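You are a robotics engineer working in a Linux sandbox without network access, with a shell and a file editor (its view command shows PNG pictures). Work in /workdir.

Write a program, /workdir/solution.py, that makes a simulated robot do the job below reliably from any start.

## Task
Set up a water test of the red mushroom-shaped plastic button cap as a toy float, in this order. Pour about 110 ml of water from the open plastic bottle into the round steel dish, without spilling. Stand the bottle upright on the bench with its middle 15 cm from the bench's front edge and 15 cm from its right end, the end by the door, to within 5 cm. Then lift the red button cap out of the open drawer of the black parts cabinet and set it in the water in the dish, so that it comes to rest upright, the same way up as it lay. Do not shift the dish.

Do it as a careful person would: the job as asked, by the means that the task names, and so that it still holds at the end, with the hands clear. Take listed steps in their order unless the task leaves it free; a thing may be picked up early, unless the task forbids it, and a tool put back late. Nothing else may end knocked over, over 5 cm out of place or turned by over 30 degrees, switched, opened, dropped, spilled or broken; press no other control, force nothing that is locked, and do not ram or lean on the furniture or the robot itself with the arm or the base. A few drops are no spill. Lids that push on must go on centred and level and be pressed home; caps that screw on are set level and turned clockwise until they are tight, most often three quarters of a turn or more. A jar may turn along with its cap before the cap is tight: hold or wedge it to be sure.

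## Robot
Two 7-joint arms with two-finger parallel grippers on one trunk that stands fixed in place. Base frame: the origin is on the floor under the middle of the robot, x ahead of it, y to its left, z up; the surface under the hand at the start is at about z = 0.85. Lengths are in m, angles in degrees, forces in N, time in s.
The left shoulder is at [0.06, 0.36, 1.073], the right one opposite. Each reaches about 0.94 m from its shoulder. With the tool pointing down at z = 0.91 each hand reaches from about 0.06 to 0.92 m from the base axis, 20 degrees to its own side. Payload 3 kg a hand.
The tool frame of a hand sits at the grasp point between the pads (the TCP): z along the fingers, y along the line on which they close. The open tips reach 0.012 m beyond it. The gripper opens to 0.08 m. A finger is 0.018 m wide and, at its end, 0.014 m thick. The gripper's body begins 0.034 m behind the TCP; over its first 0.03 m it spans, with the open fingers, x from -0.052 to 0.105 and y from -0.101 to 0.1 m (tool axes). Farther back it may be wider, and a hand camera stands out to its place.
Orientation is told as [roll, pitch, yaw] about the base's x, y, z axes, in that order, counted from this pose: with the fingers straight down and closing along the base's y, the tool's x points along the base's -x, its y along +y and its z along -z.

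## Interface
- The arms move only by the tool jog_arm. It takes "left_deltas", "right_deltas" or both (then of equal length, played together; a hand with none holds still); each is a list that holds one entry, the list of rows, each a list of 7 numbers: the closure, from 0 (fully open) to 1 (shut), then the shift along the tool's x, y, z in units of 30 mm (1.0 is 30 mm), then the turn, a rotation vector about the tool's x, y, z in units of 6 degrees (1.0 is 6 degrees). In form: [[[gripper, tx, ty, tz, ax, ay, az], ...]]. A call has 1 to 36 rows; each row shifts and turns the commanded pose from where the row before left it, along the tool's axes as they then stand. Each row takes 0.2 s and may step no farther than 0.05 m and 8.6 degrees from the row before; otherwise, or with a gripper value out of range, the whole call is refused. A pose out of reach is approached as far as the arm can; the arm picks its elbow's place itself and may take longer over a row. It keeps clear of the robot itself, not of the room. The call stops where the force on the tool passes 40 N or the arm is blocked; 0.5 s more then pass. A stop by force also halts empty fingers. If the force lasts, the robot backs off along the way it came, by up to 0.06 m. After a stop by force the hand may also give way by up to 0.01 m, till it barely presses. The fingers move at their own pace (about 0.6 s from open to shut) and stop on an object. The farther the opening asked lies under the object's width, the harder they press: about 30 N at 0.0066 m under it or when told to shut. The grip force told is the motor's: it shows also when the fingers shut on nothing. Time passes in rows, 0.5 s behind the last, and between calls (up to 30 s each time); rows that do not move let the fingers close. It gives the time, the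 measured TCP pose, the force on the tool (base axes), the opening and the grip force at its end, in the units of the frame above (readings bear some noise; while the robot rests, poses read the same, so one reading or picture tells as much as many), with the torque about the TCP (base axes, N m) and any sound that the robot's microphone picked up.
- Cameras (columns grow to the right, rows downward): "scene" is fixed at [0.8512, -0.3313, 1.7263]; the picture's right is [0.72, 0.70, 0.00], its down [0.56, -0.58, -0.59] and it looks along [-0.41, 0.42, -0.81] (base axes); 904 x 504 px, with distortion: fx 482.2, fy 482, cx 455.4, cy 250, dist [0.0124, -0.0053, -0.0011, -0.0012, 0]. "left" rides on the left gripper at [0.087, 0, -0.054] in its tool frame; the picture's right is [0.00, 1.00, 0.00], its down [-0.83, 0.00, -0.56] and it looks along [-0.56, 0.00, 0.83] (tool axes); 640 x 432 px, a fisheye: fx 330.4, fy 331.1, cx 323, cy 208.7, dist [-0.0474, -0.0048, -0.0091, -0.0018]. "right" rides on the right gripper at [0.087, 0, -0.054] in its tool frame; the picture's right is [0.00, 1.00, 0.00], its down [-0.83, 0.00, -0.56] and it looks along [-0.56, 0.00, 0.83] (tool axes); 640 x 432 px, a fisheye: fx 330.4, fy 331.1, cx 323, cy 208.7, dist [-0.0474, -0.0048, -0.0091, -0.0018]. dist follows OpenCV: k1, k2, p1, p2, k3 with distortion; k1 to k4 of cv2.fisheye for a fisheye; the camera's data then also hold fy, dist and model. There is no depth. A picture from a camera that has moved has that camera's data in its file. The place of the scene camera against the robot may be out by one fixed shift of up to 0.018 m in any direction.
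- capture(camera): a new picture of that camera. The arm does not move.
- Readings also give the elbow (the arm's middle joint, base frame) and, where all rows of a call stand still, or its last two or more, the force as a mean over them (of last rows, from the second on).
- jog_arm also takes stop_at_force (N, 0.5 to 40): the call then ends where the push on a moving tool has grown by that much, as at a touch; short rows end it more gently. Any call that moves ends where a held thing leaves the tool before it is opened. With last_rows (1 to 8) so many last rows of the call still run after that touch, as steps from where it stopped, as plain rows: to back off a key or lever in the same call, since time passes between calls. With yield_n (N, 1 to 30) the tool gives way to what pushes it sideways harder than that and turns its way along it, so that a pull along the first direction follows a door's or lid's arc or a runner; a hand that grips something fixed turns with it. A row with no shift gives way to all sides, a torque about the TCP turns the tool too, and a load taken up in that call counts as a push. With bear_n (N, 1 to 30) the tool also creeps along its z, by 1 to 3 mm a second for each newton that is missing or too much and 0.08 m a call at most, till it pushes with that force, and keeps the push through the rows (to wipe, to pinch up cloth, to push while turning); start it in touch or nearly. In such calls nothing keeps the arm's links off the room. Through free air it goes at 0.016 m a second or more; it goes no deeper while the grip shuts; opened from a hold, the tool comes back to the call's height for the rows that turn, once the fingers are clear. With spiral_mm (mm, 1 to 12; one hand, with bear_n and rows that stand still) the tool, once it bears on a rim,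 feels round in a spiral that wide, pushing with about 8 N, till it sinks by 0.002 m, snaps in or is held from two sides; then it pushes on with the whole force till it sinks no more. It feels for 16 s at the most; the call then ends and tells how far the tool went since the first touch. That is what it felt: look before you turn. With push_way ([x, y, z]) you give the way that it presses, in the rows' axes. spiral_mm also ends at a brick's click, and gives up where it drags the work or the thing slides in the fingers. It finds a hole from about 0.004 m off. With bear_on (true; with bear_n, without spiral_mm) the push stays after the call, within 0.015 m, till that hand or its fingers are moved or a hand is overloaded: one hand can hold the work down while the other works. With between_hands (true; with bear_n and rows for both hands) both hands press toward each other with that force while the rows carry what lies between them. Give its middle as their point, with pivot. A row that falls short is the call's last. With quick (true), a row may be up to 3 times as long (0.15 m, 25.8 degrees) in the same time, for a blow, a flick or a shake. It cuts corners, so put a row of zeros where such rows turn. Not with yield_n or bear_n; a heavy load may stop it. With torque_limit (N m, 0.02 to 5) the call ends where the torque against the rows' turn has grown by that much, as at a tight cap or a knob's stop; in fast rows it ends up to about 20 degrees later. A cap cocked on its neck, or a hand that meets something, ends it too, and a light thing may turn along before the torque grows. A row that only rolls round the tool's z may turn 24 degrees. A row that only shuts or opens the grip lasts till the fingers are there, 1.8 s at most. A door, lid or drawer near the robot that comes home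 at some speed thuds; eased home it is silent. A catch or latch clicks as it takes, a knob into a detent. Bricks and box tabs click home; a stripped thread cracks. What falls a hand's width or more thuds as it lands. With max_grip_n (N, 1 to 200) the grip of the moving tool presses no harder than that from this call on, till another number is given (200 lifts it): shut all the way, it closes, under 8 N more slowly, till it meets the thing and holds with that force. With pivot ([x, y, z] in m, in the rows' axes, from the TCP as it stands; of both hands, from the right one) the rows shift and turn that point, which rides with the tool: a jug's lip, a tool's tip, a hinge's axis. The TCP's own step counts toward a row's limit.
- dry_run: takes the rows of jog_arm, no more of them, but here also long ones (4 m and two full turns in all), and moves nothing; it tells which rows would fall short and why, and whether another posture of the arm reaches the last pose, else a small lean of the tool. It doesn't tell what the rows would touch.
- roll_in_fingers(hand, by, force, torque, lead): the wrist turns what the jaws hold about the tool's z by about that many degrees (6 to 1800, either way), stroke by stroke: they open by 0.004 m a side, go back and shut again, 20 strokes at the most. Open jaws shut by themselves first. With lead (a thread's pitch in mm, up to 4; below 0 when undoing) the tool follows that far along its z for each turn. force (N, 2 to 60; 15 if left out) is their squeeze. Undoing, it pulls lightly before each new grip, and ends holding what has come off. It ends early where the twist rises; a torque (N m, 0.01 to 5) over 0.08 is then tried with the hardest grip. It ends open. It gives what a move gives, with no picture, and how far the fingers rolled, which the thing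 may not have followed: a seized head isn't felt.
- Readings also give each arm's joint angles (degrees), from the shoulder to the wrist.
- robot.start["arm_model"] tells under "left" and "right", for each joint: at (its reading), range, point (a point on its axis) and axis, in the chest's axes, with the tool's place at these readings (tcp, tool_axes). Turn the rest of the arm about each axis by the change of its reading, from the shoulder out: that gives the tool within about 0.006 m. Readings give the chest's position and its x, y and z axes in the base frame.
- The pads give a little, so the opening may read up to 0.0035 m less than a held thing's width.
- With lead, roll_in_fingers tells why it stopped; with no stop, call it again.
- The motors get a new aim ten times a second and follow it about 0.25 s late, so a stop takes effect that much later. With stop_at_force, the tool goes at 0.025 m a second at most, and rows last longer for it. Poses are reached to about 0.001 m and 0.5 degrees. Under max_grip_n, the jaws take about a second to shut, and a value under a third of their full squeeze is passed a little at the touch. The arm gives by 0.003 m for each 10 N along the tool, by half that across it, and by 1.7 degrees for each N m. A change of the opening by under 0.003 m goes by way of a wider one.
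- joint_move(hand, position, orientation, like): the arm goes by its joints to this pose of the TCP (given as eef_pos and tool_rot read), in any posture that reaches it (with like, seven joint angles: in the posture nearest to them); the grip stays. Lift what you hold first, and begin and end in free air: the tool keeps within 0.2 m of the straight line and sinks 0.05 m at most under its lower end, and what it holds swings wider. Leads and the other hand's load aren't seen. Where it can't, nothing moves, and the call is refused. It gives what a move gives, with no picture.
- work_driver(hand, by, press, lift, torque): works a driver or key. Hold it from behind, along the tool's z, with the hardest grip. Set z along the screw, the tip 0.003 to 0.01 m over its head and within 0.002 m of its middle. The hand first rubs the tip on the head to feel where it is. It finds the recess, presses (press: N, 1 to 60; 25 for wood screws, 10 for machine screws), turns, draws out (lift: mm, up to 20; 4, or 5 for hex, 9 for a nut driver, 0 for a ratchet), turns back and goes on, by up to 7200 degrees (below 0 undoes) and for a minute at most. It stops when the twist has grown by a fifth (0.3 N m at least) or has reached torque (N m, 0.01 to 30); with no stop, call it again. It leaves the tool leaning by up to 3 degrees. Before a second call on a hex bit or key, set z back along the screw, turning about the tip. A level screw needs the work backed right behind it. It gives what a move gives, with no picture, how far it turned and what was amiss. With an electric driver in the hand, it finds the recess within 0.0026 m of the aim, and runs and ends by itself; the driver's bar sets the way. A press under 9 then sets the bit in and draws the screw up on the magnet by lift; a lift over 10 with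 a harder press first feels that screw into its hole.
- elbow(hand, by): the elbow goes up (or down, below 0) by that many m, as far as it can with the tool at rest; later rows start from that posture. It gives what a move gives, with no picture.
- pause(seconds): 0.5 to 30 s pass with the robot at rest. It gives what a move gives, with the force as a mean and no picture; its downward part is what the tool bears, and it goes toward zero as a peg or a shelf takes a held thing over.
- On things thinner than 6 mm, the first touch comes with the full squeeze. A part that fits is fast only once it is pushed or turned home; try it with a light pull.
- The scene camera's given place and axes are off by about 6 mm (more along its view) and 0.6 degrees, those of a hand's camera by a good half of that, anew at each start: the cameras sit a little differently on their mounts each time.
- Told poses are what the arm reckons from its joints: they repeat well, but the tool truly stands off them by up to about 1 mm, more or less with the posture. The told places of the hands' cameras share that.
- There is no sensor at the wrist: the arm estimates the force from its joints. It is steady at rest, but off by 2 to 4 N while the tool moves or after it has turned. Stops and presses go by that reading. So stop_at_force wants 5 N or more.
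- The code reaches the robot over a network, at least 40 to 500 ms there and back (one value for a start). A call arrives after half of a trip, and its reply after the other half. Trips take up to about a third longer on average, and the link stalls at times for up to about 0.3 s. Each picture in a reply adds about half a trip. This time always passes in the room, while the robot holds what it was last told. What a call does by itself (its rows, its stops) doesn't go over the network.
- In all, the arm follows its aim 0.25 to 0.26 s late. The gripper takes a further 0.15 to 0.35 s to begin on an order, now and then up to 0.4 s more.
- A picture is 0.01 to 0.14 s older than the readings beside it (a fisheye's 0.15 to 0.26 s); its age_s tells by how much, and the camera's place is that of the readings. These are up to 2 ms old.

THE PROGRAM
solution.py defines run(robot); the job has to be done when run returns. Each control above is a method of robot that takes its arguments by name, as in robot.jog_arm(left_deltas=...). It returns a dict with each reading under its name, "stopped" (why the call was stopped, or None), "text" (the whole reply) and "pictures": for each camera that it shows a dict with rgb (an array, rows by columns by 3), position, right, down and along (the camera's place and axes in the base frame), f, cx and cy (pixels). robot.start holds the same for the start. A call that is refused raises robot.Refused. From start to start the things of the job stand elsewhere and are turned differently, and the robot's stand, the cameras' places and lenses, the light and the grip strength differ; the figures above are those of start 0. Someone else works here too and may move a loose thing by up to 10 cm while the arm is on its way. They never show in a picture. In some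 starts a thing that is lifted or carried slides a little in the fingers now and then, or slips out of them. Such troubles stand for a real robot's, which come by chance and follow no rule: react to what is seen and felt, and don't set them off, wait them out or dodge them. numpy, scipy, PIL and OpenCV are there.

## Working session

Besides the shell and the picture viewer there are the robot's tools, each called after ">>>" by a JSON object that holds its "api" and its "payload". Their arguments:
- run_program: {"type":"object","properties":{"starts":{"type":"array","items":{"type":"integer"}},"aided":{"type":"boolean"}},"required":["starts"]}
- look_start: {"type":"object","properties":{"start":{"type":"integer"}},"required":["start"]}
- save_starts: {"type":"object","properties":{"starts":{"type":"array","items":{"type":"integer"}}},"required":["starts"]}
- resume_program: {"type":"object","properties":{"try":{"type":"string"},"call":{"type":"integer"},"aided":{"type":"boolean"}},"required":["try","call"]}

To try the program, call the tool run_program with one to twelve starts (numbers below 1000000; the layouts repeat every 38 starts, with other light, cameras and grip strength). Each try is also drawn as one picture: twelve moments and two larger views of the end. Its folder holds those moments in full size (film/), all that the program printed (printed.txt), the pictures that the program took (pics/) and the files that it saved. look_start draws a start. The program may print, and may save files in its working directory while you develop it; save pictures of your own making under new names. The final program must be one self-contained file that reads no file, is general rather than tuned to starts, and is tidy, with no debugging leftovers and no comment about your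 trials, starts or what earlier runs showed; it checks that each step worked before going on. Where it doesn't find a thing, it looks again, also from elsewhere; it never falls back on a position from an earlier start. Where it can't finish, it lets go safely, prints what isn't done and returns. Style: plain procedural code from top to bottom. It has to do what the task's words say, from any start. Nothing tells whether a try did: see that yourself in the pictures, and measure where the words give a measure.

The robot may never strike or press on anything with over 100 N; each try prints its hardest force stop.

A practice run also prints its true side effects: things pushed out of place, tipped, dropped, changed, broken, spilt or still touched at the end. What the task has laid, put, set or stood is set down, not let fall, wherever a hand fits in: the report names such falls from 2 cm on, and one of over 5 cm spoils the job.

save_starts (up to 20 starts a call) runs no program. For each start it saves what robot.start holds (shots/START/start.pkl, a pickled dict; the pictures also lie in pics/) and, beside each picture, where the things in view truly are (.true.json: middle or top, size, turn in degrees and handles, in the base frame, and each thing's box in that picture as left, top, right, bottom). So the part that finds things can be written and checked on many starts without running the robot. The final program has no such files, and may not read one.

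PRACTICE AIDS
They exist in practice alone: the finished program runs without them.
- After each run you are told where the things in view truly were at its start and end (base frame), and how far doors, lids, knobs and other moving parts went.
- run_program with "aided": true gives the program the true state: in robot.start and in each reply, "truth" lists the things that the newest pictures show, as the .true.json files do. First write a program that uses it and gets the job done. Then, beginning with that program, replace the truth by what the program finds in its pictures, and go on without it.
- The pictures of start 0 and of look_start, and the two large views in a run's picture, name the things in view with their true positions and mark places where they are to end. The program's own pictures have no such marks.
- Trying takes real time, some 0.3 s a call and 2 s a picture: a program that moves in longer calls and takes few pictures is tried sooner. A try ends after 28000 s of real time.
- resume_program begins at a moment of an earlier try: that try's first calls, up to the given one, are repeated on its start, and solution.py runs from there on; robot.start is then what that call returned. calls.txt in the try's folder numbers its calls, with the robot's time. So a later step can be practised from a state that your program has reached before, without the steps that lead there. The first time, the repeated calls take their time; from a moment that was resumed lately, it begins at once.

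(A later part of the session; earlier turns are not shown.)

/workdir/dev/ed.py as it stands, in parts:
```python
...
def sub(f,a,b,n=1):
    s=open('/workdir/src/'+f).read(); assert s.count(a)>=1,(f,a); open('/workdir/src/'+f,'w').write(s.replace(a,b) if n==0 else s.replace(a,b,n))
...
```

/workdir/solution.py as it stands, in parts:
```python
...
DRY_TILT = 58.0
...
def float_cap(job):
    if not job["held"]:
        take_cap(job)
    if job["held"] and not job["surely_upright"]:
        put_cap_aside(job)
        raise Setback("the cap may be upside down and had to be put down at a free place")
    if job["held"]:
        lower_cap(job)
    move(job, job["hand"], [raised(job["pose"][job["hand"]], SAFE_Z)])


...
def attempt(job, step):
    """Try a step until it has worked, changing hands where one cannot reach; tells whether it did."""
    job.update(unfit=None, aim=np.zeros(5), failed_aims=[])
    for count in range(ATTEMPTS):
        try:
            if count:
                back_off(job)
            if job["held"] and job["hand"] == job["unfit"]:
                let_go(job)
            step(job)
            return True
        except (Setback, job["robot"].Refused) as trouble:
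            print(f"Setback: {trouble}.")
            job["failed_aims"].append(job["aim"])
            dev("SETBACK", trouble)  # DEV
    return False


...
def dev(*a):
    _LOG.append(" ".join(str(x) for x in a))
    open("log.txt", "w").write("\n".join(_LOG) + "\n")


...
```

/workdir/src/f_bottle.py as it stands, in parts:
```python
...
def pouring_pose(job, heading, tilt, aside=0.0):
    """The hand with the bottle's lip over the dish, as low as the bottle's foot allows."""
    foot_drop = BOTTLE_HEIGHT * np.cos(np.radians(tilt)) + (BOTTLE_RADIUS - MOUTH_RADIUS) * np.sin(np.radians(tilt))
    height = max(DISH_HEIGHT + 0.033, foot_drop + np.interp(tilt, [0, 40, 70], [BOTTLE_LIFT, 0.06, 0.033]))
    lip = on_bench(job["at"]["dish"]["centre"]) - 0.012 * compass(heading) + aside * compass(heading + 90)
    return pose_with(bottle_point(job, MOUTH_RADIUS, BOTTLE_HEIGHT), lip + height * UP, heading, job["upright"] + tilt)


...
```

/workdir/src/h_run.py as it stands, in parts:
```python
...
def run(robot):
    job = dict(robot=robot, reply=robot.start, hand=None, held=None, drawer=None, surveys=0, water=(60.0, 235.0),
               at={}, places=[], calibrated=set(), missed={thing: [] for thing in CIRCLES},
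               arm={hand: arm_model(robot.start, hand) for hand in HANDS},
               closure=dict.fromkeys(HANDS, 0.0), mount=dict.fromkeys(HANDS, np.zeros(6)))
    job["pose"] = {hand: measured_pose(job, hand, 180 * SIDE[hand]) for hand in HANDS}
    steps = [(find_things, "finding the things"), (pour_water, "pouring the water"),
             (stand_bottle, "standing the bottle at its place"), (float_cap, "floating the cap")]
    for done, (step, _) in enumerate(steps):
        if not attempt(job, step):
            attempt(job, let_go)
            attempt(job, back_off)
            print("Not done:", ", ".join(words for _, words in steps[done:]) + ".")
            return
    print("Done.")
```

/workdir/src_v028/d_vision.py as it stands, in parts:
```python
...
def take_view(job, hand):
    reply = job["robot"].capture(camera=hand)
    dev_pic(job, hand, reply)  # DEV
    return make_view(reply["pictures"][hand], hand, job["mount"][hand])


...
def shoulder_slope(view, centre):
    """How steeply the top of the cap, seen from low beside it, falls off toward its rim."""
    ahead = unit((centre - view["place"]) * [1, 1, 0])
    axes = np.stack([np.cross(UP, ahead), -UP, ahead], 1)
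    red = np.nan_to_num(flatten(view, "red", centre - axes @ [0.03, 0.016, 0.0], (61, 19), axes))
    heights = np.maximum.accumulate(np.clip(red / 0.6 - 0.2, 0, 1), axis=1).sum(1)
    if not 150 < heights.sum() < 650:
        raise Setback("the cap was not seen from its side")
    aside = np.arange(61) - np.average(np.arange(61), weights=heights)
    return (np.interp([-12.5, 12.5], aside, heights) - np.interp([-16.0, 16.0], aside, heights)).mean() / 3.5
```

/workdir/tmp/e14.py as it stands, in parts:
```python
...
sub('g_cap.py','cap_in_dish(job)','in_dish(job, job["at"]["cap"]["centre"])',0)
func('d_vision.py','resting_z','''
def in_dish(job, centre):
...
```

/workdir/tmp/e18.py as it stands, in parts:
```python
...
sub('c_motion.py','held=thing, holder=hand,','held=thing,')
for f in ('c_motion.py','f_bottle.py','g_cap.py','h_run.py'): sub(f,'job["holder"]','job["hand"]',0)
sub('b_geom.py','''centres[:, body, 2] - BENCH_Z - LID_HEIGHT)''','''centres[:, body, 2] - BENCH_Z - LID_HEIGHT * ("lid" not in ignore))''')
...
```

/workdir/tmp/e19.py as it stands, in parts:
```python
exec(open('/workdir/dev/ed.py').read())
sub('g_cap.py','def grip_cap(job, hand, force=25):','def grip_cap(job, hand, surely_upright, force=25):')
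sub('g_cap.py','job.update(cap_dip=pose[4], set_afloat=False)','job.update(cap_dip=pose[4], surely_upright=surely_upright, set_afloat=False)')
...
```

```bash
cd /workdir && sleep 300; sed -e 's/Setback: //g' -e 's/the cap may be upside down and had to be put down at a free place/ASIDE/' tmp/fake2.txt | grep -v "\[\] 0\|\['ASIDE.'\] 1" | cut -c1-200; grep -c ASIDE tmp/fake2.txt; ./mk final; awk 'length>120{print FILENAME":"FNR": "length}' solution.py; grep -n "dev\|rating\|DEV" solution.py; python3 - <<'E'
import ast,re
s=open('/workdir/solution.py').read()
t=ast.parse(s)
for n in t.body:
    names=[n.name] if hasattr(n,'name') else [x.id for x in getattr(n,'targets',[]) if hasattr(x,'id')]
    for k in names:
        if len(re.findall(r'\b'+k+r'\b',s))<2: print('unused',k)
E
python3 -m pyflakes solution.py 2>&1 | head; sed -n '/- the cap$/,/^def run/p' solution.py
```

```text
(11, 'flip', 0) 398 (0.011, 'back_off') (15.0, 4, 'lies_upturned') (0.43, 'roll_cap_over') ['ASIDE.'] 2
(30, 'flip', 1) 443 (0.01, 'reach_down') (19.0, 4, 'put_cap_aside') (0.4, 'take_from_bench') ['ASIDE.'] 3
114 runs, mean time 274.1140350877193
0
1197 solution.py
solution.py:870: 122
python3.13: No module named pyflakes
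# ---------------------------------------------------------------- the cap

def out_of_drawer(pose):
    """The way of the hand up over the drawer's front, and then back."""
    return [shifted(pose, 0.035 * UP - back * compass(pose[3])) for back in (0.006, 0.126)]


def grip_cap(job, hand, surely_upright, force=25):
    """Shut the fingers on the cap, and note how it sits in them."""
    cap, pose = job["at"]["cap"]["centre"], job["pose"][hand]
    grip(job, hand, "cap", 2 * CAP_RADIUS, force)
    job["cap_point"] = (np.r_[cap[:2], resting_z(job, "cap", cap)] - pose[:3]) @ tool_axes(pose) * [1, 0, 1]
    job.update(cap_dip=pose[4], surely_upright=surely_upright, set_afloat=False)


def take_from_drawer(job, hand):
    """Reach in under the cabinet's front, as steeply as the arm can, and bring the cap out."""
    cap, side, untouched = job["at"]["cap"]["centre"], SIDE[hand], "cap_dip" not in job
    if untouched:
        job["drawer"] = cap
    paths, costs = [], []
    for dip, depth in ((50, 0.002), (46, 0.003), (42, 0.005), (38, 0.006)):
        for turn in (0.0, 5.0, 10.0, 20.0):
            grasp = pose_with([-0.002, 0.0, depth], cap, -side * turn, dip)
            above = shifted(grasp, 0.055 * UP - 0.025 * compass(grasp[3]))
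            paths.append([shifted(above, [-0.01, 0.13 * side, 0.01]), above, grasp])
            costs.append((50 - dip) / 10 + turn / 60)
    beside, above, grasp = go(job, hand, paths, ignore={"drawer": [-1], "cabinet": [-1]}, costs=costs, enough=0.4)
    for pose in (beside, above):
        move(job, hand, [pose], 0.6)
        off = look(job, hand, "cap", 0.05, same=0.012)
    if off is None or np.linalg.norm(job["at"]["cap"]["centre"] - cap) > 0.015:
        raise Setback("the cap was not seen where it lay")
    grasp = shifted(grasp, job["at"]["cap"]["centre"] - cap)
    lifted, outside = out_of_drawer(grasp)
    move(job, hand, [lifted], 0.4)
    if not feel_to(job, hand, grasp, 0.009):
        raise Setback("the hand met something on its way to the cap")
    move(job, hand, [raised(grasp, job["pose"][hand][2] + 0.001)])
    grip_cap(job, hand, surely_upright=untouched)
    move(job, hand, [lifted], 0.2)
    move(job, hand, [outside, np.r_[outside[:2], CARRY_Z, outside[3:]]], 0.4)


def lies_upturned(job, hand):
    """Look at the fallen cap from its side: a dome slopes, where the underside of the head is flat."""
    cap = job["at"]["cap"]["centre"]
    sight = [[*(CAMERA_PLACE + distance * CAMERA_SIGHT), 0.005] for distance in (0.05, 0.1, 0.14, 0.18)]
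    go(job, hand, [[view_pose(cap, 0.2, turn, 130.0)] for turn in headings(hand)], 0.6, load=sight, enough=0.45)
    slope = shoulder_slope(take_view(job, hand), cap)
    return slope < 0.55


def reach_down(job, hand, low):
    """Look once more at the cap on the bench, and go down round it; gives the pose as corrected."""
    before = job["at"]["cap"]["centre"]
    off = look(job, hand, "cap", 0.05, same=0.012)
    if off is None or off > 0.012:
        raise Setback("the cap was not seen where it lay")
    low = shifted(low, on_bench(job["at"]["cap"]["centre"]) - on_bench(before))
    move(job, hand, [shifted(low, 0.025 * UP)], 0.4)
    if not feel_to(job, hand, low, 0.002):
        raise Setback("the hand met something on its way to the cap")
    return low


def rolling_way(low):
    """From a grip that leans far back: lift the cap, stand it on its rim, and roll it on past the upright."""
    ahead = compass(low[3])
    flat = np.r_[low[:4], ROLL_DIPS[1]]
    return [shifted(low, 0.02 * UP), shifted(flat, 0.02 * UP), shifted(flat, 0.005 * UP),
            shifted(flat, 0.004 * UP - 0.007 * ahead), shifted(flat, -0.02 * ahead)]


def roll_cap_over(job, hand):
    """Roll the upturned cap onto its stem where it lies; tells whether there was room for that."""
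    cap, near = on_bench(job["at"]["cap"]["centre"]), {"lid": range(-6, 0)}
    lows = [np.r_[cap + 0.002 * compass(turn) + ROLL_HEIGHT * UP, turn, ROLL_DIPS[0]] for turn in headings(hand)]
    paths = [[raised(low, CARRY_Z), low, *rolling_way(low)] for low in lows]
    if rate_paths(job, hand, paths, (), near)[0].max() < 0.15:
        return False
    low = reach_down(job, hand, go(job, hand, paths, 0.6, ignore=near, enough=0.15)[1])
    grip_cap(job, hand, surely_upright=False, force=12)
    way = rolling_way(low)
    move(job, hand, way[:2], 0.5)
    if not feel_to(job, hand, way[2], 0.004):
        raise Setback("the hand met something while it turned the cap")
    move(job, hand, way[3:], 0.15)
    release(job, hand, CAP_OPENING)
    expect(job, "cap", on_bench(way[-1]) + CAP_RIM_HEIGHT * UP)
    return True


def take_from_bench(job, hand):
    """Pick up the fallen cap by its rim, unless it first has to be turned over."""
    upturned = lies_upturned(job, hand)
    if upturned and roll_cap_over(job, hand):
        raise Setback("the cap lay upside down and had to be rolled over")
    lows = [np.r_[on_bench(job["at"]["cap"]["centre"]) + height * UP, turn, dip]
            for dip, height in BENCH_GRASPS.items() for turn in headings(hand)]
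    paths = [[raised(low, CARRY_Z + 0.02), low] for low in lows]
    low = reach_down(job, hand, go(job, hand, paths, 0.6, enough=0.45)[1])
    grip_cap(job, hand, surely_upright=not upturned)
    move(job, hand, [raised(low, CARRY_Z)], 0.3)


def take_from_dish(job, hand):
    """Lift out a cap that has fallen into the water, with the fingers drawn in from the dish's wall."""
    dish = on_bench(job["at"]["dish"]["centre"])
    outward = on_bench(job["at"]["cap"]["centre"]) - dish
    place = dish + 0.5 * outward + (FLOATING_RIM_HEIGHT + 0.005) * UP
    lows = [np.r_[place, np.degrees(np.arctan2(outward[1], outward[0])) + turn, 90.0] for turn in range(-360, 361, 180)]
    above, low = go(job, hand, [[raised(low, CARRY_Z), low] for low in lows], 0.6, ignore={"dish": [-1]})
    set_opening(job, hand, 2 * CAP_RADIUS + 0.004)
    if not feel_to(job, hand, low, 0.002):
        raise Setback("the hand met something on its way to the cap")
    grip_cap(job, hand, surely_upright=False)
    move(job, hand, [above], 0.15)


def take_cap(job):
    cap, dish = job["at"]["cap"]["centre"], job["at"]["dish"]["centre"]
    far_left = cap[1] > 0 if in_drawer(job, cap) else dish[1] > 0.3
    hand = choose_hand(job, "left" if far_left else "right")
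    go_home(job, hand, 0.0)
    set_opening(job, hand, CAP_OPENING)
    find(job, hand, "cap", 0.28, 45.0)
    if in_drawer(job, job["at"]["cap"]["centre"]):
        take_from_drawer(job, hand)
    elif not in_dish(job, job["at"]["cap"]["centre"]):
        take_from_bench(job, hand)
    elif not job["set_afloat"]:
        take_from_dish(job, hand)


def floating_pose(job, heading):
    """The hand with the stem of the held cap in the water, the fingers clear of the dish's wall."""
    dip = max(job["cap_dip"], min(job["cap_dip"] + 8, 55.0))
    place = on_bench(job["at"]["dish"]["centre"]) + 0.01 * np.cos(np.radians(dip)) * compass(heading)
    return pose_with(job["cap_point"], place + (DISH_FLOOR + POUR_ML / DISH_ML_PER_M + 0.01) * UP, heading, dip)


def carry_cap(job, hand):
    """Carry the cap low over the bench to the dish's side, and see where the dish stands; gives the heading."""
    here, paths = job["pose"][hand], []
    for turn in headings(hand):
        low = floating_pose(job, turn)
        over = raised(low, CARRY_Z)
        paths += [[shifted(over, -0.08 * compass(turn + aside)), over, low, raised(low, SAFE_Z)]
                  for aside in ((-70.0, 0.0, 70.0) if low[4] < 60 else (-70.0, 70.0))]
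    costs = [apart(path[0], here) + abs(path[0][3] - here[3]) / 500 for path in paths]
    heading = go(job, hand, paths, 0.5, ignore={"dish": [-3, -2, -1]}, costs=costs, enough=0.45)[0][3]
    off = look(job, hand, "dish")
    if off is None:
        put_cap_aside(job)
        find(job, hand, "dish", 0.27, 56.0)
    if off is None or off > 0.015:
        raise Setback("the dish was not seen where it stood")
    return heading


def lower_cap(job):
    """Bring the cap to the dish, set it in the water and see that it lies there."""
    hand = job["hand"]
    low = floating_pose(job, carry_cap(job, hand))
    move(job, hand, [shifted(low, 0.035 * UP)], 0.4)
    if not feel_to(job, hand, low, 0.008):
        raise Setback("the hand met something on its way into the dish")
    release(job, hand, 2 * CAP_RADIUS + 0.004)
    job["set_afloat"] = True
    expect(job, "cap", on_bench(low) + FLOATING_RIM_HEIGHT * UP)
    move(job, hand, [shifted(low, 0.08 * UP)], 0.15)
    job["robot"].pause(seconds=3)
    if look(job, hand, "cap", 0.04) is None or not in_dish(job, job["at"]["cap"]["centre"]):
        raise Setback("the cap was not seen lying level in the dish")


def put_cap_aside(job):
    """Set the held cap on the bench before the drawer."""
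    hand = job["hand"]
    places = [on_bench(job["drawer"]) + [-0.18, aside, 0.02] for aside in (-0.1, 0.0, 0.1)]
    lows = [pose_with(job["cap_point"], place, turn, job["cap_dip"]) for place in places for turn in headings(hand)]
    above, low = go(job, hand, [[raised(low, CARRY_Z), low] for low in lows], 0.6)
    try_move(job, hand, [shifted(low, -0.008 * UP)], 0.1, stop_at_force=6)
    release(job, hand, CAP_OPENING)
    expect(job, "cap", on_bench(low) + CAP_RIM_HEIGHT * UP)
    move(job, hand, [above], 0.3)


def float_cap(job):
    if not job["held"]:
        take_cap(job)
    if job["held"] and not job["surely_upright"]:
        put_cap_aside(job)
        raise Setback("the cap may be upside down and had to be put down at a free place")
    if job["held"]:
        lower_cap(job)
    move(job, job["hand"], [raised(job["pose"][job["hand"]], SAFE_Z)])


# ---------------------------------------------------------------- the job

def back_off(job):
    """Draw the working hand out of where it is, into free air."""
    hand = job["hand"]
    here = job["pose"][hand]
    way = out_of_drawer(here) if in_drawer(job, here) else [here]
    if job["held"]:
        try_move(job, hand, way + [raised(way[-1], CARRY_Z + GRASP_HEIGHT * (job["held"] == "bottle"))], 0.3)
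    elif here[2] < SAFE_Z - 0.01:
        set_opening(job, hand, FULL_OPENING if here[4] < 30 else CAP_OPENING, rows=5)
        try_move(job, hand, way + [high_above(job, hand, way[-1])], 0.4)
    if not job["held"]:
        set_opening(job, hand, FULL_OPENING)


def let_go(job):
    """Put down whatever is held."""
    if job["held"] == "bottle":
        put_bottle(job, job["at"]["bottle"]["centre"])
    elif job["held"] == "cap":
        put_cap_aside(job)


def attempt(job, step):
    """Try a step until it has worked, changing hands where one cannot reach; tells whether it did."""
    job.update(unfit=None, aim=np.zeros(5), failed_aims=[])
    for count in range(ATTEMPTS):
        try:
            if count:
                back_off(job)
            if job["held"] and job["hand"] == job["unfit"]:
                let_go(job)
            step(job)
            return True
        except (Setback, job["robot"].Refused) as trouble:
            print(f"Setback: {trouble}.")
            job["failed_aims"].append(job["aim"])
    return False


def run(robot):
```

```bash
cd /workdir && cat > tmp/e20.py <<'E'
exec(open('/workdir/dev/ed.py').read())
sub('f_bottle.py','''    hand = job["hand"]
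    paths = [[pouring_pose(job, turn, tilt, aside * (tilt < DRY_TILT)) for tilt in (0, 40, DRY_TILT, 78, 92, DRY_TILT, 0)]
''','''    hand, tilts = job["hand"], (0, 40, DRY_TILT, 78, 92, DRY_TILT, 0)
    paths = [[pouring_pose(job, turn, tilt, aside * (tilt < DRY_TILT)) for tilt in tilts]
''')
sub('h_run.py','at={}, places=[], calibrated=set(),','set_afloat=False, at={}, places=[], calibrated=set(),')
sub('g_cap.py','''    slope = shoulder_slope(take_view(job, hand), cap)
    dev("SLOPE", slope)  # DEV
    return slope < 0.55''','''    return shoulder_slope(take_view(job, hand), cap) < 0.55''')
sub('d_vision.py','''    return (np.interp([-12.5''','''    dev("SLOPE", (np.interp([-12.5, 12.5], aside, heights) - np.interp([-16.0, 16.0], aside, heights)).mean() / 3.5)  # DEV
    return (np.interp([-12.5''')
E
python3 tmp/e20.py && ./mk final && awk 'length>120' solution.py; grep -c "dev" solution.py; cp -r src src_v034
```

```text
1196 solution.py
0
```

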